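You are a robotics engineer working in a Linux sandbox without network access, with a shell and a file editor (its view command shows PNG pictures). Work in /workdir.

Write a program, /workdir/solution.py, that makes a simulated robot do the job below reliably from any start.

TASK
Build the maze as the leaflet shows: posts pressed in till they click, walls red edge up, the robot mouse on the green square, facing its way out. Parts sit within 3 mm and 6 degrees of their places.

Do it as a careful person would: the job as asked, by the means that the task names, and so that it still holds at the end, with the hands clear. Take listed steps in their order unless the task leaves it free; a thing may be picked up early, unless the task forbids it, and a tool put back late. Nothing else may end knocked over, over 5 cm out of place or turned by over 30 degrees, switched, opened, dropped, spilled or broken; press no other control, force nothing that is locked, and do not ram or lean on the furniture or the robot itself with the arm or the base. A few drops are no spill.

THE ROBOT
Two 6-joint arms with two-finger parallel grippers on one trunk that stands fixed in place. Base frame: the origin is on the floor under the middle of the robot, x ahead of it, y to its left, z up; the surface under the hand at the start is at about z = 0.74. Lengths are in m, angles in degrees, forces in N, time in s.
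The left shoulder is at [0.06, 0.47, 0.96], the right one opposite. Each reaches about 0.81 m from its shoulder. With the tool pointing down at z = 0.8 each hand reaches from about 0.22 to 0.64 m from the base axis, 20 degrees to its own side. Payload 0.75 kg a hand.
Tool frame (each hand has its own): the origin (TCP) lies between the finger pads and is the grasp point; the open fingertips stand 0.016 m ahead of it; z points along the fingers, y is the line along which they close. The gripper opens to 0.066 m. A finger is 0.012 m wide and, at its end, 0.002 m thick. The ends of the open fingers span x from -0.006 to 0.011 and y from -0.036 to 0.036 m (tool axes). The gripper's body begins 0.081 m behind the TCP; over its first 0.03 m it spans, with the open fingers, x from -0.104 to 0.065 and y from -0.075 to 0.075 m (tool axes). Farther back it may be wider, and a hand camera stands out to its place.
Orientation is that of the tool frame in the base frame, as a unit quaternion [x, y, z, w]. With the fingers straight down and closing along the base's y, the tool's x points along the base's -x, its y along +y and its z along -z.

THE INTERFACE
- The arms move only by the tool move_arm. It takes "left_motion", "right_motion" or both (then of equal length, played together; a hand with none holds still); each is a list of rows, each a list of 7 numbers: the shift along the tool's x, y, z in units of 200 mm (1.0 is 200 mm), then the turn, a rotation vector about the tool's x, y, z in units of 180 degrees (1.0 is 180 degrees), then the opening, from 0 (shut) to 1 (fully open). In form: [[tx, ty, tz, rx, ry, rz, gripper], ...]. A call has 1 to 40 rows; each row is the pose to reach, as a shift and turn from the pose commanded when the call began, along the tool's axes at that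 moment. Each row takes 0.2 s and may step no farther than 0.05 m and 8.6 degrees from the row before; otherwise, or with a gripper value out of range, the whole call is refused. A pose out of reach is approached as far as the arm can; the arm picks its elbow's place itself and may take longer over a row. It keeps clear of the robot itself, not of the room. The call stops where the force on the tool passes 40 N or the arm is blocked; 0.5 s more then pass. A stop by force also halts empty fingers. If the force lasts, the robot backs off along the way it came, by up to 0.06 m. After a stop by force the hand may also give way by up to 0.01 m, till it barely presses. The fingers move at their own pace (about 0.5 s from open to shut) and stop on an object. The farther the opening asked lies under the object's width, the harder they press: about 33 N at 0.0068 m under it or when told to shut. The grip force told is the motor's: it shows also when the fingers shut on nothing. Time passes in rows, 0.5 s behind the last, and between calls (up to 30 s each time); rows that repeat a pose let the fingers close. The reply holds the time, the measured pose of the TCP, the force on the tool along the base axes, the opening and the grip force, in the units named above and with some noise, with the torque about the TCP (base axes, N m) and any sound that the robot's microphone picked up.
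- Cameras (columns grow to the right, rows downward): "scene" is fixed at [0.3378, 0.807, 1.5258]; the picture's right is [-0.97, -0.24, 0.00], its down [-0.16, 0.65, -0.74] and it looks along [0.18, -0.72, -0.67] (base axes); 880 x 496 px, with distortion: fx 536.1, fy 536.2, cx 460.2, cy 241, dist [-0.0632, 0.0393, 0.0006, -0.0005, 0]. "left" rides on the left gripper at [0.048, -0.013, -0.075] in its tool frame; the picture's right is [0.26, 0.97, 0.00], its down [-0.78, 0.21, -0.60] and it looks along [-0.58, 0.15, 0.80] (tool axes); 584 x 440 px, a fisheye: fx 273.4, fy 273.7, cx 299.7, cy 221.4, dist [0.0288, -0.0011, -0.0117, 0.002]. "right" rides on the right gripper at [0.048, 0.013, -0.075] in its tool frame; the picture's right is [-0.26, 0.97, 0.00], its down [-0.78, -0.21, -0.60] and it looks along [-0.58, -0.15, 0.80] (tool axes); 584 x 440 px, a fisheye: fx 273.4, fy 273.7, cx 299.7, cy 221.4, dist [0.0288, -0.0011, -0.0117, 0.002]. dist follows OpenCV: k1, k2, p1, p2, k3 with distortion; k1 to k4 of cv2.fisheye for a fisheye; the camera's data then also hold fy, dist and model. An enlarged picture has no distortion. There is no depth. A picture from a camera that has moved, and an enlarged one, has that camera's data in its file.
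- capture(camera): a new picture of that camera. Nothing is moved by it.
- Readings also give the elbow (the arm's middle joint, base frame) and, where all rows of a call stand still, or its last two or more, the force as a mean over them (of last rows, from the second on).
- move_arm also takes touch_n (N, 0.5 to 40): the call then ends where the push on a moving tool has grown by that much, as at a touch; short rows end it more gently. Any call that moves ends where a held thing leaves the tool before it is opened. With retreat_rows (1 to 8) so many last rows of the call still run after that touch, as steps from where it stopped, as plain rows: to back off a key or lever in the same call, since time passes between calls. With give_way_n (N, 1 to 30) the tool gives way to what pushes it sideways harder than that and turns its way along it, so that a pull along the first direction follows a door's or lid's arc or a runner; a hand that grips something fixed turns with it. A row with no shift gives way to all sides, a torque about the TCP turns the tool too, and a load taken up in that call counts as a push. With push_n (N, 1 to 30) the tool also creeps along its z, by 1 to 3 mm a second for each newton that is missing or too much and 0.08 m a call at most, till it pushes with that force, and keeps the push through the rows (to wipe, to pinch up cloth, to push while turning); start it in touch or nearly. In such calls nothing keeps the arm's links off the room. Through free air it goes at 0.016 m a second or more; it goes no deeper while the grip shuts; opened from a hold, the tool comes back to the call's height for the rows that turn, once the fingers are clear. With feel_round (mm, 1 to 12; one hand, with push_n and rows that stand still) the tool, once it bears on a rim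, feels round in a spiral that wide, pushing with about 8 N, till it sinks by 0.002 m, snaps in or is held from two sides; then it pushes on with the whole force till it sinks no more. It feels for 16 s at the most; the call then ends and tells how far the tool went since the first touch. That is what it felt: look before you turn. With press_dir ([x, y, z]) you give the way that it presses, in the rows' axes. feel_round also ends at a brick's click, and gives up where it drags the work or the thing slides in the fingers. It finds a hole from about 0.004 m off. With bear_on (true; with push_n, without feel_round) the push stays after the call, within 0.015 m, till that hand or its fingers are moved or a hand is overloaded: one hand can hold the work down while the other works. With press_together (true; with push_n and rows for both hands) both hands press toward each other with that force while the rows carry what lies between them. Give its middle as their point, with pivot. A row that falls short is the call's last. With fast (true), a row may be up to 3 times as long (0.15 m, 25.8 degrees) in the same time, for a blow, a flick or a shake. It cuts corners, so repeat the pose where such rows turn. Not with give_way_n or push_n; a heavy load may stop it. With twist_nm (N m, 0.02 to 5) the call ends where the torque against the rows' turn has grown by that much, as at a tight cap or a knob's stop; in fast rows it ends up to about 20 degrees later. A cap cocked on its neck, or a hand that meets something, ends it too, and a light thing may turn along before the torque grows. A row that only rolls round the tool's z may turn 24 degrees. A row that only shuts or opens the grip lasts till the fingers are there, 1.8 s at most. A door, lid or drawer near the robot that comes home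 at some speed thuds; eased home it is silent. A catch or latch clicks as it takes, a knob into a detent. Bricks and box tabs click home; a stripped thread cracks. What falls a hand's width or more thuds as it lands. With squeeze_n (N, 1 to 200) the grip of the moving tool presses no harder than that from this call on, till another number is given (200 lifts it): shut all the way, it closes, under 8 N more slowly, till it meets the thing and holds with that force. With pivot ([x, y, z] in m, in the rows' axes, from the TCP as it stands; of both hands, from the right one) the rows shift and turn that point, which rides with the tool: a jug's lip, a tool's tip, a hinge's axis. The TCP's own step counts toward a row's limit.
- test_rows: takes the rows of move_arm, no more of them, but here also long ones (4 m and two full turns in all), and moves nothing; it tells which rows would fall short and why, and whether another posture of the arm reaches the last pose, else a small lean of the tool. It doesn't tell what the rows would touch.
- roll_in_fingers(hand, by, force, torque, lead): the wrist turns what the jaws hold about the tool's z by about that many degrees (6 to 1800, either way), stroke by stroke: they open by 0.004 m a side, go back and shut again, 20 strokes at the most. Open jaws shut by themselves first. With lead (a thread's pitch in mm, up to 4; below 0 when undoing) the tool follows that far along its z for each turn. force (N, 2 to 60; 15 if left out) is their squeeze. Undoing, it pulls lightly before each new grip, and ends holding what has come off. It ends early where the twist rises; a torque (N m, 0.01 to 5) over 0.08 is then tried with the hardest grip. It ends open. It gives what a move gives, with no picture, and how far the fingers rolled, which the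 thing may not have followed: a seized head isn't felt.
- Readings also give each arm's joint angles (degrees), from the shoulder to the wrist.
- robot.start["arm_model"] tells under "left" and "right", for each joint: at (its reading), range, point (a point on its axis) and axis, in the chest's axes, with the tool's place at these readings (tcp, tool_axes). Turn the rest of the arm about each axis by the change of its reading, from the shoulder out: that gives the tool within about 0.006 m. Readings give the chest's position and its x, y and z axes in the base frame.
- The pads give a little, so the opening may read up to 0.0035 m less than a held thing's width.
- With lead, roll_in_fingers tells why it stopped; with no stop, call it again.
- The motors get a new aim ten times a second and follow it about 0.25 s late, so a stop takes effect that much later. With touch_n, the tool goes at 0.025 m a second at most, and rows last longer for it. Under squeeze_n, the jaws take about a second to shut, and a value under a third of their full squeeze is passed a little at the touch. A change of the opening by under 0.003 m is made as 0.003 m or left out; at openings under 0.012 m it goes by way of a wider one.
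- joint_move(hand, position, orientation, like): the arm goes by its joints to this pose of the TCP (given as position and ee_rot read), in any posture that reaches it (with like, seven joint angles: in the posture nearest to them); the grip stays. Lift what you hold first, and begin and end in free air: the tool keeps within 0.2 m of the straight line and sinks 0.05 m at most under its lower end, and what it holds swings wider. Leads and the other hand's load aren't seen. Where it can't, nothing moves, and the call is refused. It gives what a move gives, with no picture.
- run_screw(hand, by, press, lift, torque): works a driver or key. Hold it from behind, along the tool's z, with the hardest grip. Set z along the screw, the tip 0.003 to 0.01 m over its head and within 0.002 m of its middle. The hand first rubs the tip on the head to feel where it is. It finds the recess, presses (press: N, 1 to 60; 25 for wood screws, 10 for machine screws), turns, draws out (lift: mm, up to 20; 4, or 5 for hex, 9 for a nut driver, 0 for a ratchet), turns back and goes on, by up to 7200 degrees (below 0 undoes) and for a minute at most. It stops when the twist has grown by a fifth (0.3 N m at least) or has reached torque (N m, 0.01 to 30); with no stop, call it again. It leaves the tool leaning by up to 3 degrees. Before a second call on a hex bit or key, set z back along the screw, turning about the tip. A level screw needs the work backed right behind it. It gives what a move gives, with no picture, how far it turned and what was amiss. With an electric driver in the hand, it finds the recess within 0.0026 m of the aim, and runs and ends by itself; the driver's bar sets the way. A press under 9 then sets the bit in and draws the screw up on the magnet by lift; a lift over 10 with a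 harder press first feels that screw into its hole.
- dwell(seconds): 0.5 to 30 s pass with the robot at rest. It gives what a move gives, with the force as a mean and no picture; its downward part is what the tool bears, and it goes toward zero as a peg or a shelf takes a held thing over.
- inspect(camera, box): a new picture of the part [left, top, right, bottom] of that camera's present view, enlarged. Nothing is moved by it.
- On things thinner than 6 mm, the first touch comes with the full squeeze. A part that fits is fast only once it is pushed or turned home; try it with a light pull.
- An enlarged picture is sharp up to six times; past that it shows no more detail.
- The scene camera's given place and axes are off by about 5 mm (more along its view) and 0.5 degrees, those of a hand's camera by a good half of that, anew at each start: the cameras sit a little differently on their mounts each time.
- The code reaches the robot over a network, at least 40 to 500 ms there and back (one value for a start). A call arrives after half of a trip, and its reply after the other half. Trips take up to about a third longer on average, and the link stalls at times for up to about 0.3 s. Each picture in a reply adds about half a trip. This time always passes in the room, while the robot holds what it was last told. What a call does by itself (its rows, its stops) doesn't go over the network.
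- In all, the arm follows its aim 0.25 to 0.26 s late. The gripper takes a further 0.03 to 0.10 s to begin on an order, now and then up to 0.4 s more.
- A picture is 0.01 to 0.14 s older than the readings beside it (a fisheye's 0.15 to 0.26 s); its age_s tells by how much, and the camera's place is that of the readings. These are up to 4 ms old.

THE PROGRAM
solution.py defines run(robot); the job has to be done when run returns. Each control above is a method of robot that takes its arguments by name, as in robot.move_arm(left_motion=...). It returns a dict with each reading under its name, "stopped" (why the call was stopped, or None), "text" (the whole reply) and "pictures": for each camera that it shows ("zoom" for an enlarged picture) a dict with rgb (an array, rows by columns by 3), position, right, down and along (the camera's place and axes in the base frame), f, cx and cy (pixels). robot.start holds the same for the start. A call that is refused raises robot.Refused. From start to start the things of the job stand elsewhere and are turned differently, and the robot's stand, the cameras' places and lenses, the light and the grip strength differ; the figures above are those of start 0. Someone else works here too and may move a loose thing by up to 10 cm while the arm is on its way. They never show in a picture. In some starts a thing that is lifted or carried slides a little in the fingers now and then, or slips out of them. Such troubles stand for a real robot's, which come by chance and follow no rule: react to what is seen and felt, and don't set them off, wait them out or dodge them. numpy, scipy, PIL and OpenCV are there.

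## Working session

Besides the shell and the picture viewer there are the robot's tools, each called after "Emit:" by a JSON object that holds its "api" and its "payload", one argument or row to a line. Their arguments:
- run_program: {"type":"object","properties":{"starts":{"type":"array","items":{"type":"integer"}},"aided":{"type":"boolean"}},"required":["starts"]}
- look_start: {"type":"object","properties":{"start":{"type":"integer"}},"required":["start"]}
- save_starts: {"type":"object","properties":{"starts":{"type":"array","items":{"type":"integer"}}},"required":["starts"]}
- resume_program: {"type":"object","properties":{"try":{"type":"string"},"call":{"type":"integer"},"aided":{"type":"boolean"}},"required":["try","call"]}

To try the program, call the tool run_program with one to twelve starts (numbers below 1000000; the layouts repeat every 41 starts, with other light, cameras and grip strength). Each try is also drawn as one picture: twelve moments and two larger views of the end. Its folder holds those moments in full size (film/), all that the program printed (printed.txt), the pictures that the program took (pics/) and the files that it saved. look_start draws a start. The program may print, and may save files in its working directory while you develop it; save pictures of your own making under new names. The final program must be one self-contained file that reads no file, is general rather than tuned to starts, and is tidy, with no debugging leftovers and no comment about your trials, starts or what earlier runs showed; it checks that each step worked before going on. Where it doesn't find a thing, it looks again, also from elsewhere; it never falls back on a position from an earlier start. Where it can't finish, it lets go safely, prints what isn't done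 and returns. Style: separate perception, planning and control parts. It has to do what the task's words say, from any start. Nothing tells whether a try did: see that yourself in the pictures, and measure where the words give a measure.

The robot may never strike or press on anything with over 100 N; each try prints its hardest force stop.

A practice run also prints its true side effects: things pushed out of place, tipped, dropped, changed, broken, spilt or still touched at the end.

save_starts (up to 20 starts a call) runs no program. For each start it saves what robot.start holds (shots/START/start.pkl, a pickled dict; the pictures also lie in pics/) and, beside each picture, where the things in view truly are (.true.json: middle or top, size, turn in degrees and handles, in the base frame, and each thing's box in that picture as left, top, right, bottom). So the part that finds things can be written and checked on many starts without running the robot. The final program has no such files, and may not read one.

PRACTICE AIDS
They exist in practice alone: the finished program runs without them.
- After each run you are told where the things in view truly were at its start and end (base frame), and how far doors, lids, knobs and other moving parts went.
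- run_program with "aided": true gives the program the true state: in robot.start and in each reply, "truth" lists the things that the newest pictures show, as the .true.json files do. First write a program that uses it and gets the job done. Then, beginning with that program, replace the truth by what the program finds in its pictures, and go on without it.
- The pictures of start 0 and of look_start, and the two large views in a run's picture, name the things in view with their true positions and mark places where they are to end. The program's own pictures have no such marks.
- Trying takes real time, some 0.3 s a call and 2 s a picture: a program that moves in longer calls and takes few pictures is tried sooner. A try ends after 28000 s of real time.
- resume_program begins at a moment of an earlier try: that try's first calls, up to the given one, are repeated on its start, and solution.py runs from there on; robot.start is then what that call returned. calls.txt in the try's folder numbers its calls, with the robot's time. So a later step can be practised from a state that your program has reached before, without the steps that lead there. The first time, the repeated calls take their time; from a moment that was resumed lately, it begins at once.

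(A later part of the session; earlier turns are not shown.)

```bash
cd /workdir && ls -la . src dev runs | head -120 && cat src/00_head.py src/10_kit.py
```

```text
.:
total 64
drwxr-xr-x  8 agent agent  4096 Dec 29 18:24 .
drwxr-xr-x 22 root  root   4096 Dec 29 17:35 ..
drwxr-xr-x  3 agent agent  4096 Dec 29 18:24 dev
drwxr-xr-x  2 agent agent  4096 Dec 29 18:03 pics
drwxr-xr-x 21 agent agent  4096 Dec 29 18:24 runs
drwxr-xr-x 22 agent agent  4096 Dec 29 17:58 shots
-rw-r--r--  1 agent agent 30588 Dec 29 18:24 solution.py
drwxr-xr-x  2 agent agent  4096 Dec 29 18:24 src
drwxr-xr-x  3 agent agent  4096 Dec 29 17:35 start0

dev:
total 7780
drwxr-xr-x 3 agent agent    4096 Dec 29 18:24 .
drwxr-xr-x 8 agent agent    4096 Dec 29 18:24 ..
drwxr-xr-x 2 agent agent    4096 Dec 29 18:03 __pycache__
-rw-r--r-- 1 agent agent     552 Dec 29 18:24 build.py
-rw-r--r-- 1 agent agent 7861490 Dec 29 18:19 cal.pkl
-rw-r--r-- 1 agent agent    2309 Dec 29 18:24 e1.py
-rw-r--r-- 1 agent agent    3992 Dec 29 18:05 eng.py
-rw-r--r-- 1 agent agent    2177 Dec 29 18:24 hooks.py
-rw-r--r-- 1 agent agent    3059 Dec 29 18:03 kit.py
-rw-r--r-- 1 agent agent     677 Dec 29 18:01 leaf.py
-rw-r--r-- 1 agent agent   28231 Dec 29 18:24 maze.py
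-rw-r--r-- 1 agent agent     677 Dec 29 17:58 mont.py
-rw-r--r-- 1 agent agent     702 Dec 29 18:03 sheet.py
-rw-r--r-- 1 agent agent    1336 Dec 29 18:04 t1.py
-rw-r--r-- 1 agent agent    1783 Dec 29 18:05 t2.py
-rw-r--r-- 1 agent agent     343 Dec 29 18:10 t3.py
-rw-r--r-- 1 agent agent    1179 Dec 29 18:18 t4.py
-rw-r--r-- 1 agent agent    1599 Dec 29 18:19 t5.py
-rw-r--r-- 1 agent agent    2118 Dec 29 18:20 t6.py
-rw-r--r-- 1 agent agent     438 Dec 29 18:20 t7.py

runs:
total 84
drwxr-xr-x 21 agent agent 4096 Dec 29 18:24 .
drwxr-xr-x  8 agent agent 4096 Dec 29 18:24 ..
drwxr-xr-x  3 agent agent 4096 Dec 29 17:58 002_start1
drwxr-xr-x  4 agent agent 4096 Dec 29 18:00 003_start0
drwxr-xr-x  4 agent agent 4096 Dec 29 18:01 004_start1
drwxr-xr-x  4 agent agent 4096 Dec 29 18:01 004_start11
drwxr-xr-x  4 agent agent 4096 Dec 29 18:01 004_start12
drwxr-xr-x  4 agent agent 4096 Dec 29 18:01 004_start15
drwxr-xr-x  4 agent agent 4096 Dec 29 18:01 004_start16
drwxr-xr-x  4 agent agent 4096 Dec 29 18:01 004_start2
drwxr-xr-x  4 agent agent 4096 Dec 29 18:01 004_start5
drwxr-xr-x  4 agent agent 4096 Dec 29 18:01 004_start6
drwxr-xr-x  4 agent agent 4096 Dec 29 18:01 004_start7
drwxr-xr-x  4 agent agent 4096 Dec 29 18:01 004_start8
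drwxr-xr-x  4 agent agent 4096 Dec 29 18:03 005_start0
drwxr-xr-x  4 agent agent 4096 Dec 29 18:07 006_start0
drwxr-xr-x  4 agent agent 4096 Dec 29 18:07 006_start2
drwxr-xr-x  4 agent agent 4096 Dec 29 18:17 007_start0
drwxr-xr-x  4 agent agent 4096 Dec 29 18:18 007_start2
drwxr-xr-x  4 agent agent 4096 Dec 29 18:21 008_start0
drwxr-xr-x  4 agent agent 4096 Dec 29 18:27 009_start0

src:
total 44
drwxr-xr-x 2 agent agent 4096 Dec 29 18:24 .
drwxr-xr-x 8 agent agent 4096 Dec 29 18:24 ..
-rw-r--r-- 1 agent agent 2288 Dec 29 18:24 00_head.py
-rw-r--r-- 1 agent agent 3306 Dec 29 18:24 10_kit.py
-rw-r--r-- 1 agent agent 8932 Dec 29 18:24 20_vision.py
-rw-r--r-- 1 agent agent 5091 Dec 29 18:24 30_arm.py
-rw-r--r-- 1 agent agent 6436 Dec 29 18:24 50_control.py
"""Build the practice maze: posts, walls, goal beacon and robot mouse.

All poses are 4 x 4 matrices in the board frame: its origin lies in the middle
of the maze floor, x points from the green square's row to the gold square's
row, y towards the green square's side and z up.  Lengths are in metres.
"""
import itertools

import cv2
import numpy as np
from scipy.spatial.transform import Rotation

MM = 1e-3
DEG = np.pi / 180
EX, EY, EZ = np.eye(3)


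class Trouble(Exception):
    """A step did not work."""


# ----------------------------------------------------------------------------
# Geometry
# ----------------------------------------------------------------------------

def rot(vector):
    return cv2.Rodrigues(np.asarray(vector, float))[0]


def rotvec(matrix):
    return Rotation.from_matrix(matrix).as_rotvec()


def pose(position=(0, 0, 0), rotation=None):
    T = np.eye(4)
    T[:3, 3] = position
    if rotation is not None:
        T[:3, :3] = rotation
    return T


def upright(position, yaw=0.0):
    return pose(position, rot(yaw * EZ))


def inv(T):
    return pose(-T[:3, :3].T @ T[:3, 3], T[:3, :3].T)


def apply(T, points):
    return np.asarray(points) @ T[:3, :3].T + T[:3, 3]


def exp6(x):
    return pose(x[:3], rot(x[3:]))


def log6(T):
    return np.r_[T[:3, 3], rotvec(T[:3, :3])]


def gap6(goal, T):
    """Shift and turn (about T's origin, in outer axes) that take T to goal."""
    return np.r_[goal[:3, 3] - T[:3, 3], rotvec(goal[:3, :3] @ T[:3, :3].T)]


def nudged(T, x):
    return pose(T[:3, 3] + x[:3], rot(x[3:]) @ T[:3, :3])


def raised(T, height):
    return pose(height * EZ) @ T


def unit(v):
    return v / (np.linalg.norm(v, axis=-1, keepdims=True) + 1e-12)


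def yaw_of(T):
    return np.arctan2(T[1, 0], T[0, 0])


def tilt_of(T):
    return np.arccos(np.clip(T[2, 2], -1, 1))


def wrap(angle, period=2 * np.pi):
    return (angle + period / 2) % period - period / 2


def orthonormal(columns):
    u, _, v = np.linalg.svd(np.array(columns, float).T)
    return u @ v


def tool_pose(position, heading, lean=0.0, roll=0.0):
    """Fingers down, then leaning towards the heading and rolled about it."""
    turn = rot(heading * EZ) @ rot(roll * EX) @ rot(-lean * EY)
    return pose(position, turn @ np.diag([-1.0, 1.0, -1.0]))


# ----------------------------------------------------------------------------
# The kit and its leaflet
# ----------------------------------------------------------------------------

PITCH = 90 * MM
HEIGHT = 40 * MM
TABLE = -12 * MM
PEG = 9 * MM

# Grid points are (column, row) as in the leaflet's view from above.
POST_HOLES = [(i, j) for i in (1, 2, 3) for j in (1, 2)]
GREEN_CELL = (0.5, 0.5)
GOLD_CELL = (2.5, 2.5)

RED, GREEN = (1, -1, 0), (-1, 1, 0)
WHITE, GOLD, BLUE = (0, 0.3, 0.7), (0.5, 0.5, -1), (-1, 0, 1)


def grid(column, row, z=0.0):
    return np.array([(row - 1.5) * PITCH, (2 - column) * PITCH, z])


def wall_place(a, b):
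    return upright((grid(*a) + grid(*b)) / 2, 0 if a[0] == b[0] else 90 * DEG)


def line(a, b, inward, colour, count):
    """Edge samples, one a row: point, direction, way into the face, colour."""
    a, b = np.array(a, float), np.array(b, float)
    points = a + np.outer((np.arange(count) + 0.5) / count, b - a)
    return np.hstack([points, np.tile(np.r_[unit(b - a), inward, colour], (count, 1))])


def rectangle(centre, hx, hy, colour, nx, ny, side=1):
    c, rows = np.array(centre, float), []
    for s in (-1, 1):
        rows.append(line(c + [-0.85 * hx, s * hy, 0], c + [0.85 * hx, s * hy, 0], -s * side * EY, colour, nx))
        rows.append(line(c + [s * hx, -0.85 * hy, 0], c + [s * hx, 0.85 * hy, 0], -s * side * EX, colour, ny))
    return np.vstack(rows)


def moved(T, edges):
    R = T[:3, :3].T
    return np.hstack([apply(T, edges[:, :3]), edges[:, 3:6] @ R, edges[:, 6:9] @ R, edges[:, 9:]])


def post_top(count):
    ribs = [rectangle((a * 5.1 * MM, b * 5.1 * MM, HEIGHT), 1.9 * MM, 1.9 * MM, RED, count, count)
            for a in (-1, 1) for b in (-1, 1)]
    return np.vstack(ribs + [rectangle((0, 0, HEIGHT), 3.3 * MM, 3.3 * MM, RED, count, count)])


def socket(centre):
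    c = centre + 0.1 * MM * EZ
    return np.vstack([rectangle(c, 6.6 * MM, 6.6 * MM, WHITE, 4, 4),
                      rectangle(c, 3.6 * MM, 3.6 * MM, WHITE, 3, 3, side=-1)])


RIM_POSTS = [(i, j) for i in range(5) for j in range(4) if (i, j) not in POST_HOLES]
RIM_WALLS = ([((i, j), (i, j + 1)) for i in (0, 4) for j in range(3)]
             + [((i, j), (i + 1, j)) for j in (0, 3) for i in range(4)])


def board_edges():
    rows = [socket(grid(*hole)) for hole in POST_HOLES + [GOLD_CELL]]
    rows += [moved(pose(grid(*point)), post_top(1)) for point in RIM_POSTS]
    for ends in RIM_WALLS:
        T = wall_place(*ends)
        rows.append(moved(T, rectangle((0, 0, HEIGHT), 40 * MM, 5.9 * MM, RED, 12, 0)))
        s = -np.sign(T[:3, 1] @ T[:3, 3])
        rows.append(moved(T, line((-34 * MM, s * 6 * MM, 0), (34 * MM, s * 6 * MM, 0), EZ, WHITE, 8)))
    for cell, colour in ((GREEN_CELL, GREEN), (GOLD_CELL, GOLD)):
        rows.append(rectangle(grid(*cell, 0.1 * MM), 33 * MM, 33 * MM, colour, 12, 12))
    return np.vstack(rows)


def box(T, half_x, half_y, bottom, top):
    """A solid as the pose of its middle and its half sizes."""
    return T @ pose((0, 0, (bottom + top) / 2)), np.array([half_x, half_y, (top - bottom) / 2])


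BOARD_EDGES = board_edges()
RIM_SOLIDS = ([box(pose(grid(2, j)), 6 * MM, 2 * PITCH, 0, HEIGHT) for j in (0, 3)]
              + [box(pose(grid(i, 1.5)), 1.5 * PITCH, 6 * MM, 0, HEIGHT) for i in (0, 4)])
```

```bash
cd /workdir && cat src/20_vision.py src/30_arm.py
```

```text
# ----------------------------------------------------------------------------
# Perception
# ----------------------------------------------------------------------------

class Lens:
    """Projection of a camera: pinhole, with radial distortion, or fisheye."""

    def __init__(self, picture):
        self.focal = np.array([picture["f"], picture.get("fy", picture["f"])])
        self.centre = np.array([picture["cx"], picture["cy"]])
        self.model = picture.get("model")
        self.dist = picture.get("dist")

    def project(self, points):
        k = self.dist
        if self.model == "fisheye":
            r = np.hypot(points[:, 0], points[:, 1]) + 1e-12
            t = np.arctan2(r, points[:, 2])
            bent = t * np.polyval([k[3], k[2], k[1], k[0], 1], np.minimum(t * t, 2.0))
            return self.centre + self.focal * points[:, :2] * (bent / r)[:, None]
        xy = points[:, :2] / np.maximum(points[:, 2:], 1e-4)
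        if self.model:
            xy = xy * np.polyval([k[4], k[1], k[0], 1], np.minimum((xy ** 2).sum(1), 1.5))[:, None]
        return self.centre + self.focal * xy


class View:
    """A picture together with the pose of the camera that took it."""

    def __init__(self, picture):
        self.lens = Lens(picture)
        self.image = picture["rgb"].astype(np.float32)
        axes = orthonormal([picture["right"], picture["down"], picture["along"]])
        self.told = pose(picture["position"], axes)
        self.pose = self.told
        self.blinds = []

    def pixels(self, points):
        """Where the points lie in the picture, and whether they are in it."""
        local = apply(inv(self.pose), points)
        uv = self.lens.project(local)
        size = np.array(self.image.shape[1::-1])
        inside = (local[:, 2] > 0.01) & (uv > 3).all(1) & (uv < size - 4).all(1)
        if self.lens.model == "fisheye":
            inside &= np.linalg.norm(uv - self.lens.centre, axis=1) < 1.03 * self.lens.focal[0]
        return uv, inside

    def sample(self, uv):
        """Colours at a two-dimensional array of pixel positions."""
        uv = np.clip(uv, -10, 5000).astype(np.float32)
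        return cv2.remap(self.image, uv[..., 0], uv[..., 1], cv2.INTER_LINEAR, borderMode=cv2.BORDER_REPLICATE)

    def plan(self, centre, half, step):
        """The picture laid on a level plane: colours, points and validity."""
        xs, ys = (np.arange(-h, h, step) for h in half)
        points = np.stack(np.meshgrid(xs, ys, [0.0], indexing="ij"), -1)[:, :, 0] + centre
        uv, inside = self.pixels(points.reshape(-1, 3))
        inside = inside.reshape(points.shape[:2])
        return self.sample(uv.reshape(*inside.shape, 2)) * inside[..., None], points, inside


def colour_mask(rgb, colour):
    r, g, b = np.moveaxis(rgb, -1, 0)
    if colour == RED:
        return (r - g > 40) & (g < 0.62 * r) & (g - b < 0.45 * (r - g))
    if colour == GREEN:
        return (g - r > 20) & (r < 0.75 * g) & (g > b)
    if colour == BLUE:
        return (b - r > 35) & (r < 0.65 * b) & (b > g)
    return (g - b > 55) & (b < 0.6 * g) & (r > 0.9 * g) & (g > 0.62 * r)


def hidden(points, eye, solids):
    """Which points lie behind one of the solids, seen from the eye."""
    result = np.zeros(len(points), bool)
    for T, half in solids:
        p = apply(inv(T), points)
        d = apply(inv(T), eye) - p
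        length = np.linalg.norm(d, axis=1)
        d = np.where(np.abs(d) < 1e-9, 1e-9, d) / length[:, None]
        a, b = (-half - p) / d, (half - p) / d
        enter, leave = np.minimum(a, b).max(1), np.maximum(a, b).min(1)
        result |= (leave > np.maximum(enter, 0) + 0.4 * MM) & (enter < length)
    return result


def find_edges(view, edges, solids, reach):
    """Search across each visible edge sample for the step of its colour.

    Returns the samples' indices, the places and normals of the steps found,
    and how many samples were in sight.
    """
    uv, usable = view.pixels(edges[:, :3])
    index = np.flatnonzero(usable)
    index = index[~hidden(edges[index, :3], view.pose[:3, 3], list(solids) + view.blinds)]
    if not len(index):
        return index, np.zeros((0, 2)), np.zeros((0, 2)), 0
    e, uv = edges[index], uv[index]
    along = unit(view.pixels(e[:, :3] + 1e-4 * e[:, 3:6])[0] - uv)
    inward = view.pixels(e[:, :3] + 1e-4 * e[:, 6:9])[0] - uv
    normal = along[:, ::-1] * [-1, 1]
    normal *= np.sign((normal * inward).sum(1))[:, None]
    steps = np.arange(-reach - 3, reach + 4)
    across = uv[:, None] + steps[:, None] * normal[:, None]
    profile = sum(view.sample(across + s * along[:, None]) for s in (-1.2, 0, 1.2)) / 3
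    profile = np.einsum("nkc,nc->nk", profile, e[:, 9:])
    slope = 0.7 * (profile[:, 3:-1] - profile[:, 1:-3]) + 0.3 * (profile[:, 4:] - profile[:, :-4])
    before, here, after = slope[:, :-2], slope[:, 1:-1], slope[:, 2:]
    steps = steps[3:-3]
    score = here * ((here >= before) & (here > after)) * (1 - 0.5 * (steps / reach) ** 2)
    n, j = np.arange(len(e)), score.argmax(1)
    a, b, c = before[n, j], here[n, j], after[n, j]
    found = (score[n, j] > 0) & (b > 14)
    offset = steps[j] + 0.5 * (a - c) / np.minimum(a - 2 * b + c, -1e-6)
    return index[found], (uv + offset[:, None] * normal)[found], normal[found], len(e)


def edge_equations(view, points, places, normals, pivot):
    """Pixel misfits, and their change as the points shift and turn about pivot."""
    uv = view.pixels(points)[0]
    slope = np.stack([((view.pixels(points + 1e-5 * d)[0] - uv) * normals).sum(1) for d in np.eye(3)], 1) / 1e-5
    return ((uv - places) * normals).sum(1), np.hstack([slope, np.cross(points - pivot, slope)])


class Fit:
    """A pose from edges, with the number of samples that agree and were in sight."""

    def __init__(self, T, agree, seen, information):
        self.pose, self.agree, self.seen, self.information = T, agree, seen, information
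        self.share = agree / max(seen, 1)


def fit_edges(views, start, model, spread, reaches):
    """Fit the pose of a thing to its edges in the views.

    model(T, eye) gives the thing's edges in its own frame and the solids that
    may hide them; spread is the doubt about start, as shift and turn.
    """
    T, prior = start, np.diag(1 / np.asarray(spread, float) ** 2)
    for reach in reaches:
        matches, seen = [], 0
        for view in views:
            edges, solids = model(T, view.pose[:3, 3])
            index, places, normals, count = find_edges(view, moved(T, edges), solids, reach)
            matches.append((view, edges[index, :3], places, normals))
            seen += count
        for step in range(5):
            parts = [edge_equations(view, apply(T, points), places, normals, T[:3, 3])
                     for view, points, places, normals in matches]
            misfit, J = (np.concatenate(column) for column in zip(*parts))
            scale = max(0.9, 0.5 * reach * 0.8 ** step)
            weight = 1 / (scale ** 2 * (1 + (misfit / scale) ** 2) ** 2)
            information = J.T @ (J * weight[:, None])
            T = nudged(T, -np.linalg.solve(information + prior, J.T @ (weight * misfit) + prior @ gap6(T, start)))
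    return Fit(T, int((np.abs(misfit) < 1.3).sum()), seen, information)


def register(views, solids, shift, turn, reaches):
    """Fit the pose of the camera that took the views to the board's edges."""
    camera = views[0].pose
    edges = moved(inv(camera), BOARD_EDGES)

    def model(T, eye):
        return edges, [(T @ inv(camera) @ middle, half) for middle, half in solids]

    fit = fit_edges(views, camera, model, [shift] * 3 + [turn] * 3, reaches)
    fit.pose = camera @ inv(fit.pose) @ camera
    return fit


def guess_board(view, table_height):
    """Rough poses of the board in the view's frame, from its colours, best first."""
    step = 5 * MM
    centre = view.pose[:3, 3] * [1, 1, 0] + (table_height - TABLE) * EZ
    layers = []
    for colour, z, weight in ((RED, HEIGHT, 2.0), (GREEN, 0, 1.0), (GOLD, 0, 1.0)):
        rgb, points, _ = view.plan(centre + z * EZ, (0.8, 0.8), step)
        mask = cv2.GaussianBlur(colour_mask(rgb, colour).astype(np.float32), (0, 0), 2.0)
        layers.append((mask, BOARD_EDGES[(BOARD_EDGES[:, 9:] == colour).all(1), :3], weight))
    guesses, half = [], 50
    for yaw in np.arange(-180, 180, 5) * DEG:
        score = 0
        for mask, outline, weight in layers:
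            template = np.zeros((2 * half + 1,) * 2, np.float32)
            cells = np.round(apply(upright((0, 0, 0), yaw), outline)[:, :2] / step).astype(int) + half
            np.add.at(template, tuple(cells.T), weight / len(cells))
            score = score + cv2.matchTemplate(mask, template, cv2.TM_CCORR)
        i, j = np.unravel_index(score.argmax(), score.shape)
        guesses.append((score[i, j], upright(points[i + half, j + half], yaw)))
    return [T for _, T in sorted(guesses, key=lambda guess: -guess[0])[:3]]


# ----------------------------------------------------------------------------
# Arm model: kinematics, calibrated against the board
# ----------------------------------------------------------------------------

JOINTS = [0, 1, 3, 4, 5, 6]


class Chain:
    """Kinematics of one arm in the base frame, by its motors' readings."""

    def __init__(self, model, chest):
        self.rest = np.radians(model["at"])[JOINTS]
        self.points = apply(chest, np.array(model["point"])[JOINTS])
        self.axes = unit(np.array(model["axis"])[JOINTS] @ chest[:3, :3].T)
        self.tool = chest @ pose(model["tcp"], orthonormal(model["tool_axes"]))
        self.low, self.high = np.radians(model["range"])[JOINTS].T

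    def forward(self, q):
        """The tool's pose and its Jacobian."""
        T, axes, points = np.eye(4), [], []
        for axis, point, angle in zip(self.axes, self.points, q - self.rest):
            axes.append(T[:3, :3] @ axis)
            points.append(apply(T, point))
            R = rot(axis * angle)
            T = T @ pose(point - R @ point, R)
        T = T @ self.tool
        return T, np.vstack([np.cross(axes, T[:3, 3] - points).T, np.transpose(axes)])

    def angles(self, T, near, precision):
        """Joint angles from a pose reading and the coarser joint readings."""
        q, weight = near.copy(), 1 / np.r_[[0.12 * MM] * 3, [precision] * 3]
        for _ in range(2):
            F, J = self.forward(q)
            A = np.vstack([J * weight[:, None], np.eye(6) / (0.1 * DEG)])
            q += np.linalg.lstsq(A, np.r_[gap6(T, F) * weight, (near - q) / (0.1 * DEG)], rcond=None)[0]
        return q


class Calibration:
    """Where the tool and its camera truly are in the board frame.

    The unknowns are the joints' offsets, the camera's seat on the hand and
    the base's place in the board frame.
    """

    DOUBT = np.r_[np.array([1, 1, 1, 4, 4, 4]) * DEG, [4 * MM] * 3, [0.4 * DEG] * 3,
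                  [50 * MM] * 3, 0.3 * DEG, 0.3 * DEG, 10 * DEG]
    PLAY = np.array([0.08, 0.04, 0.06, 0.1, 0.1, 0.1]) * DEG

    def __init__(self, chain, mount):
        self.chain, self.told_mount = chain, mount
        self.sightings = []
        self.restart(np.eye(4))

    def restart(self, base):
        self.first_base, self.values = base, np.zeros(18)
        self.sightings.clear()
        self._unpack()

    def _unpack(self):
        self.offsets = self.values[:6]
        self.mount = self.told_mount @ exp6(self.values[6:12])
        self.base = exp6(self.values[12:]) @ self.first_base
        self.local = np.zeros(6)

    def forward(self, q):
        T, J = self.chain.forward(q + self.offsets + self.local)
        return self.base @ T, np.kron(np.eye(2), self.base[:3, :3]) @ J

    def tool(self, q):
        return self.forward(q)[0]

    def camera(self, q):
        return self.tool(q) @ self.mount

    def _camera_equations(self, q, fit):
        tool, J = self.forward(q)
        camera = tool @ self.mount
        lever = np.eye(6)
        lever[:3, 3:] = np.cross(np.eye(3), camera[:3, 3] - tool[:3, 3]).T
        about_origin = np.eye(6)
        about_origin[:3, 3:] = np.cross(np.eye(3), camera[:3, 3]).T
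        joints = lever @ J
        noise = 4 * np.linalg.inv(fit.information + 1e-3 * np.eye(6)) + (joints * self.PLAY ** 2) @ joints.T
        slopes = np.hstack([joints, np.kron(np.eye(2), camera[:3, :3]), about_origin])
        return gap6(fit.pose, camera), slopes, np.linalg.inv(noise)

    def add(self, q, fit):
        """Take in a sighting of the board and solve for the unknowns anew."""
        self.sightings.append((q, fit))
        for _ in range(4 if len(self.sightings) < 10 else 1):
            self._unpack()
            A, b = np.diag(1 / self.DOUBT ** 2), -self.values / self.DOUBT ** 2
            for sighting in self.sightings:
                gap, slopes, weight = self._camera_equations(*sighting)
                weight = weight / (1 + gap @ weight @ gap / 60) if len(self.sightings) > 4 else weight
                A, b = A + slopes.T @ weight @ slopes, b + slopes.T @ weight @ gap
            self.values = self.values + np.linalg.solve(A, b)
        self._unpack()
        gap, slopes, weight = self._camera_equations(q, fit)
        self.local = self.PLAY ** 2 * (slopes[:, :6].T @ weight @ gap)

    def solve(self, goal, q, low, high, lever=0.05):
        """Joint angles within bounds that come nearest to the goal, and the gap left."""
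        weight = np.r_[1, 1, 1, [lever] * 3]
        q = np.clip(q, low, high)
        for _ in range(40):
            T, J = self.forward(q)
            gap = gap6(goal, T)
            J, free = J * weight[:, None], np.ones(6, bool)
            for _ in range(2):
                A = J * free
                step = np.linalg.solve(A.T @ A + 2e-6 * np.eye(6), A.T @ (gap * weight))
                free &= ~(((q <= low) & (step < 0)) | ((q >= high) & (step > 0)))
            if np.abs(step).max() < 1e-5:
                break
            q = np.clip(q + step * min(1, 0.4 / np.abs(step).max()), low, high)
        return q, gap
```

```bash
cd /workdir && cat src/50_control.py dev/e1.py dev/hooks.py dev/build.py dev/sheet.py
```

```text
# ----------------------------------------------------------------------------
# Control
# ----------------------------------------------------------------------------

FULL_OPENING = 66 * MM


class Hand:
    """One arm with its gripper and camera, steered joint by joint.

    A joint stands still until its aim leads it by enough to overcome friction
    and sag; these leads are learnt for both directions as the arm moves.
    """

    def __init__(self, robot, name):
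        start = robot.start
        self.robot, self.name = robot, name
        self.side = 1 if name == "left" else -1
        chest = pose(start["chest position"], orthonormal(start["chest axes"]))
        self.chain = Chain(start["arm_model"][name], chest)
        self.low = self.chain.low + np.array([5, 5, 20, 8, 113, 8]) * DEG
        self.high = self.chain.high - np.array([5, 1, 10, 8, 6, 8]) * DEG
        self.read(start)
        picture = start["pictures"][name]
        self.lens = Lens(picture)
        self.model = Calibration(self.chain, inv(self.told) @ View(picture).told)
        self.leads = np.array([[-0.3, -2.0, -1.8, -0.4, -0.4, -0.3], [0.3, -0.2, -0.3, 0.4, 0.4, 0.3]]) * DEG
        self.opening = FULL_OPENING
        self.aim, self.command = self.q.copy(), None

    def read(self, reply):
        def value(key):
            return reply[f"{self.name}_{key}"]

        self.reply = reply
        self.told = pose(value("position"), Rotation.from_quat(value("ee_rot")).as_matrix())
        self.q = self.chain.angles(self.told, np.radians(value("joint angles"))[JOINTS], 0.06 * DEG)
        self.width, self.force = value("grip_width"), np.array(value("force"))

    @property
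    def tool(self):
        return self.model.tool(self.q)

    def solve(self, goal, near=None):
        return self.model.solve(goal, self.q if near is None else near, self.low, self.high)

    def jump(self, T):
        """Go to a pose in the base frame; this also fixes what the arm is told."""
        self.read(self.robot.joint_move(hand=self.name, position=T[:3, 3].tolist(),
                                        orientation=Rotation.from_matrix(T[:3, :3]).as_quat().tolist()))
        self.command, self.aim = T, self.q.copy()
        for _ in range(4):
            F, J = self.chain.forward(self.aim)
            self.aim += np.linalg.solve(J, gap6(T, F))

    def play(self, aims, pace=0.035, rest=1, **options):
        """Lead the joints through the aims, in rows of at most pace metres."""
        poses, q = [], self.aim
        for aim in aims:
            aim = np.clip(aim, self.low - 6 * DEG, self.high + 0.9 * DEG)
            count = 1
            while True:
                path = [self.chain.forward(q + (aim - q) * k / count)[0] for k in range(count + 1)]
                steps = np.array([gap6(a, b) for a, b in zip(path, path[1:])])
                excess = max(np.linalg.norm(steps[:, :3], axis=1).max() / pace,
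                             np.linalg.norm(steps[:, 3:], axis=1).max() / min(8 * DEG, pace / 0.2))
                if excess <= 1:
                    break
                count = max(count + 1, int(count * excess))
            poses += [(T, q + (aim - q) * (k + 1) / count) for k, T in enumerate(path[1:])]
            q = aim
        poses += poses[-1:] * rest
        for first in range(0, len(poses), 40):
            batch = poses[first:first + 40]
            rows = [np.r_[log6(inv(self.command) @ T) / np.repeat([0.2, np.pi], 3),
                          self.opening / FULL_OPENING].tolist() for T, _ in batch]
            reply = self.robot.move_arm(**{f"{self.name}_motion": rows}, **options)
            self.read(reply)
            self.command, self.aim = batch[-1]
            if reply["stopped"] or "out of reach" in reply["text"]:
                raise Trouble(f"the {self.name} arm was held up: {reply['stopped']} {reply['text'][-500:]}")

    def _lead(self, way):
        return np.where(way > 0, self.leads[1], np.where(way < 0, self.leads[0], self.aim - self.q))

    def _learn(self, way):
        lead = self.aim - self.q
        for row, sign in enumerate((-1, 1)):
            self.leads[row] = np.where(way == sign, lead, self.leads[row])
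        crossed = self.leads[0] > self.leads[1] - 0.2 * DEG
        self.leads[0] = np.where(crossed & (way > 0), self.leads[1] - 0.2 * DEG, self.leads[0])
        self.leads[1] = np.where(crossed & (way < 0), self.leads[0] + 0.2 * DEG, self.leads[1])

    def travel(self, path, pace=0.035, rest=1):
        """Go through joint positions without looking at the result."""
        aims, q = [], self.q
        for goal in path:
            way = np.tanh((goal - q) / (0.5 * DEG))
            aims.append(goal + self.leads.mean(0) + 0.4 * way * (self.leads[1] - self.leads[0]))
            q = goal
        self.play(aims, pace, rest)

    def creep(self, goal, share=0.8):
        """One slow step towards a pose, moving only the joints that need it."""
        q = self.solve(goal)[0]
        J = self.model.forward(self.q)[1]
        effect = np.hypot(np.linalg.norm(J[:3], axis=0), 0.06)
        way = np.sign(q - self.q) * (np.abs(q - self.q) * effect > 0.12 * MM)
        self.play([self.q + share * (q - self.q) * np.abs(way) + self._lead(way)], pace=3 * MM, rest=2)
        self._learn(way)

    def settle(self, goal, tolerance=0.5 * MM, tries=8):
        """Creep until the tool is at the goal; returns the distance left."""
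        for k in range(tries + 1):
            gap = gap6(goal, self.tool)
            miss = max(np.linalg.norm(gap[:3]), 0.03 * np.linalg.norm(gap[3:]))
            trace("settle", self.name, k, gap[:3] / MM, gap[3:] / DEG, (self.aim - self.q) / DEG)  # dbg
            if miss < tolerance or k == tries:
                return miss
            self.creep(goal)

    def grip(self, opening, **options):
        self.opening = opening
        self.play([self.aim], rest=3, **options)

    def picture(self, window=None):
        """A picture from this hand's camera, enlarged to the window if one is given."""
        if window is None:
            view = View(self.robot.capture(camera=self.name)["pictures"][self.name])
        else:
            view = View(self.robot.inspect(camera=self.name, box=[int(v) for v in window])["pictures"]["zoom"])
        self.q = self.chain.angles(view.told @ inv(self.model.told_mount), self.q, 0.03 * DEG)
        view.pose = self.model.camera(self.q)
        return view
WIDE=(150,30,450,330)
def calibrate(h):
    rng=np.random.default_rng(0)
    view=h.picture();h.model.restart(np.eye(4));view.pose=view.told
    best=None
    for B in guess_board(view,0.74):
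        for k in range(4):
            view.pose=inv(B)@view.told
            if k: view.pose=nudged(view.pose,np.r_[rng.normal(size=3)*0.006,rng.normal(size=3)*0.02])
            f=register([view],RIM_SOLIDS,0.03,0.1,(16,16,10,6,3))
            trace('guess',log6(B),f.agree,f.seen)
            if best is None or f.agree>best.agree: best=f
    base=best.pose@inv(view.told);base=upright(base[:3,3],yaw_of(base))
    base[:3,3]+=best.pose[:3,3]-(base@view.told)[:3,3]
    h.model.restart(base);h.model.add(h.q,best)
    s=h.side
    for p,hd,ln in[((-.12,.12,.16),-40,10),((-.1,.1,.13),-5,20),((-.08,.1,.13),-80,25),((-.08,.05,.12),-85,50),((-.04,.04,.12),-40,50),((-.04,.1,.12),0,45),((-.12,.1,.11),-20,-10),((-.06,.14,.12),-110,10),((-.1,.05,.11),-45,25)]:
        q,gap=h.solve(tool_pose(np.array(p)*[1,s,1],s*hd*DEG,ln*DEG))
        h.travel([q],rest=3)
        v=h.picture();p0=v.pose
        f=register([v],RIM_SOLIDS,0.02,0.1,(16,10,6,3));z=h.picture(WIDE);v.pose=z.pose=f.pose
        f=register([v,z],RIM_SOLIDS,0.02,0.1,(4,3))
        h.model.add(h.q,f)
        trace('cal',gap[:3]/MM,f.agree,f.seen,gap6(f.pose,p0)[:3]/MM,gap6(f.pose,p0)[3:]/DEG,h.model.local/DEG,(q-h.q)/DEG)
    m=h.model;trace('calib',m.offsets/DEG,m.values[6:9]/MM,m.values[9:12]/DEG,log6(inv(m.base))[:3]/MM,log6(inv(m.base))[3:]/DEG)
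def home(h): return tool_pose((0.36,0.27*h.side,0.99),-35*DEG*h.side,10*DEG)
def run(robot):
    L,R=Hand(robot,'left'),Hand(robot,'right')
    for h in(R,L): h.jump(home(h))
    for h in(L,R):
        q0=h.q.copy()
        h.jump(tool_pose((0.42,0.14*h.side,0.97),-35*DEG*h.side,5*DEG));h.play([h.aim],rest=2)
        calibrate(h)
        for p,hd,ln in[((-.045,.09,.09),-45,20),((.045,0,.09),-45,45),((.045,.0,.085),-45,45),((.047,.002,.085),-45,45),((0.045,0.07,.09),-90,58)]:
            T=tool_pose(np.array(p)*[1,h.side,1],h.side*hd*DEG,ln*DEG);q,gap=h.solve(T);trace('goal',q/DEG,gap[:3]/MM,gap[3:]/DEG)
            if np.linalg.norm(gap6(T,h.tool)[:3])>0.01: h.travel([q])
            h.settle(h.model.tool(q),0.25*MM,10);trace('leads',h.leads[0]/DEG,h.leads[1]/DEG)
        h.travel([q0])
import pickle, os, time
np.set_printoptions(suppress=True,precision=2,linewidth=200)
_S={'f':None,'n':0,'pic':0,'t':None,'clock':0}
def trace(*a):
    if _S['t'] is None: return
    print(f"[{_S['n']} p{_S['pic']}]",*[f'{x:.2f}' if isinstance(x,float) else x for x in a],file=_S['t'],flush=True)
def keep(name,obj):
    if _S['f']: pickle.dump(('keep',name,obj),_S['f']);_S['f'].flush()
def vdump(v):
    return dict(pic=v.pic,pose=v.pose,blinds=v.blinds)
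_vi=View.__init__
def _vi2(s,p): _vi(s,p);s.pic=p.get('n')
View.__init__=_vi2
class Log:
    def __init__(s,robot):
        s.r=robot;s.start=robot.start;s.Refused=robot.Refused;_S['f']=open('log.pkl','wb');_S['t']=open('trace.txt','w');s.put('start',{},robot.start)
    def put(s,name,kw,r):
        d=dict(r)
        for k,v in d.get('pictures',{}).items():
            if name!='start': _S['pic']+=1
            v['n']=_S['pic']
        if 'pictures' in d: d['pictures']={k:{a:b for a,b in v.items() if a!='rgb'} for k,v in d['pictures'].items()}
        pickle.dump((name,kw,d),_S['f']);_S['f'].flush()
        if 'truth' in r: s.truth=r['truth']
        if name!='start':
            ex=[l for l in r.get('text','').split('\n') if not l.startswith(('clock','left_','right_','chest','left joints','right joints')) and 'times; it has' not in l and l.strip()]
            if name in('capture',): ex=[]
            if ex or r.get('stopped'): trace('TEXT',name,r.get('stopped'),ex)
    def __getattr__(s,name):
        def f(**kw):
            r=getattr(s.r,name)(**kw);_S['n']+=1;s.put(name,kw,r);return r
        return f
def loadlog(d):
    out=[]
    with open(d+'/log.pkl','rb') as f:
        while True:
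            try: out.append(pickle.load(f))
            except EOFError: return out
def picfiles(d):
    import glob
    return [None]+[f for f in sorted(glob.glob(d+'/pics/*.png'),key=lambda f:int(f.split('/')[-1].split('_')[0])) if not f.split('/')[-1].startswith('000_')]
def loadview(d,n,T=None,blinds=()):
    import json
    f=picfiles(d)[n];p=json.load(open(f[:-4]+'.json'));p['rgb']=cv2.imread(f)[:,:,::-1].copy();p['n']=n;v=View(p)
    if T is not None: v.pose=T
    v.blinds=list(blinds)
    return v
import sys,glob,re
# build.py final | dev | testfile
src=''.join(open(f).read() for f in sorted(glob.glob('/workdir/src/[0-9]*.py')))
mode=sys.argv[1]
open('/workdir/dev/maze.py','w').write(src+'\n'+open('/workdir/dev/hooks.py').read())
if mode=='final':
    src=''.join(l for l in src.splitlines(True) if not l.rstrip().endswith('# dbg'))
else:
    src+='\n'+open('/workdir/dev/hooks.py').read()
    if mode!='dev': src+='\n'+open(mode).read()
    src+='\n_run=run\ndef run(robot):\n    _run(Log(robot))\n'
open('/workdir/solution.py','w').write(src)
import sys,cv2,numpy as np,glob
# sheet.py dir cols size n1 n2 ...
d=sys.argv[1];cols=int(sys.argv[2]);S=int(sys.argv[3]);ims=[]
for n in sys.argv[4:]:
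    for f in sorted(glob.glob(f'{d}/pics/{int(n):03d}_*.png') if n.isdigit() else glob.glob(f'{d}/{n}')):
        im=cv2.imread(f);k=S/im.shape[1];im=cv2.resize(im,None,fx=k,fy=k,interpolation=cv2.INTER_AREA)
        cv2.putText(im,f.split('/')[-1][:-4],(3,14),0,0.5,(0,255,255),1);ims.append(im)
H=max(i.shape[0] for i in ims);ims=[np.pad(i,((0,H-i.shape[0]),(0,S-i.shape[1]),(0,0))) for i in ims]
while len(ims)%cols: ims.append(ims[0]*0)
cv2.imwrite('/workdir/pics/sheet.png',np.vstack([np.hstack(ims[j:j+cols]) for j in range(0,len(ims),cols)]))
```

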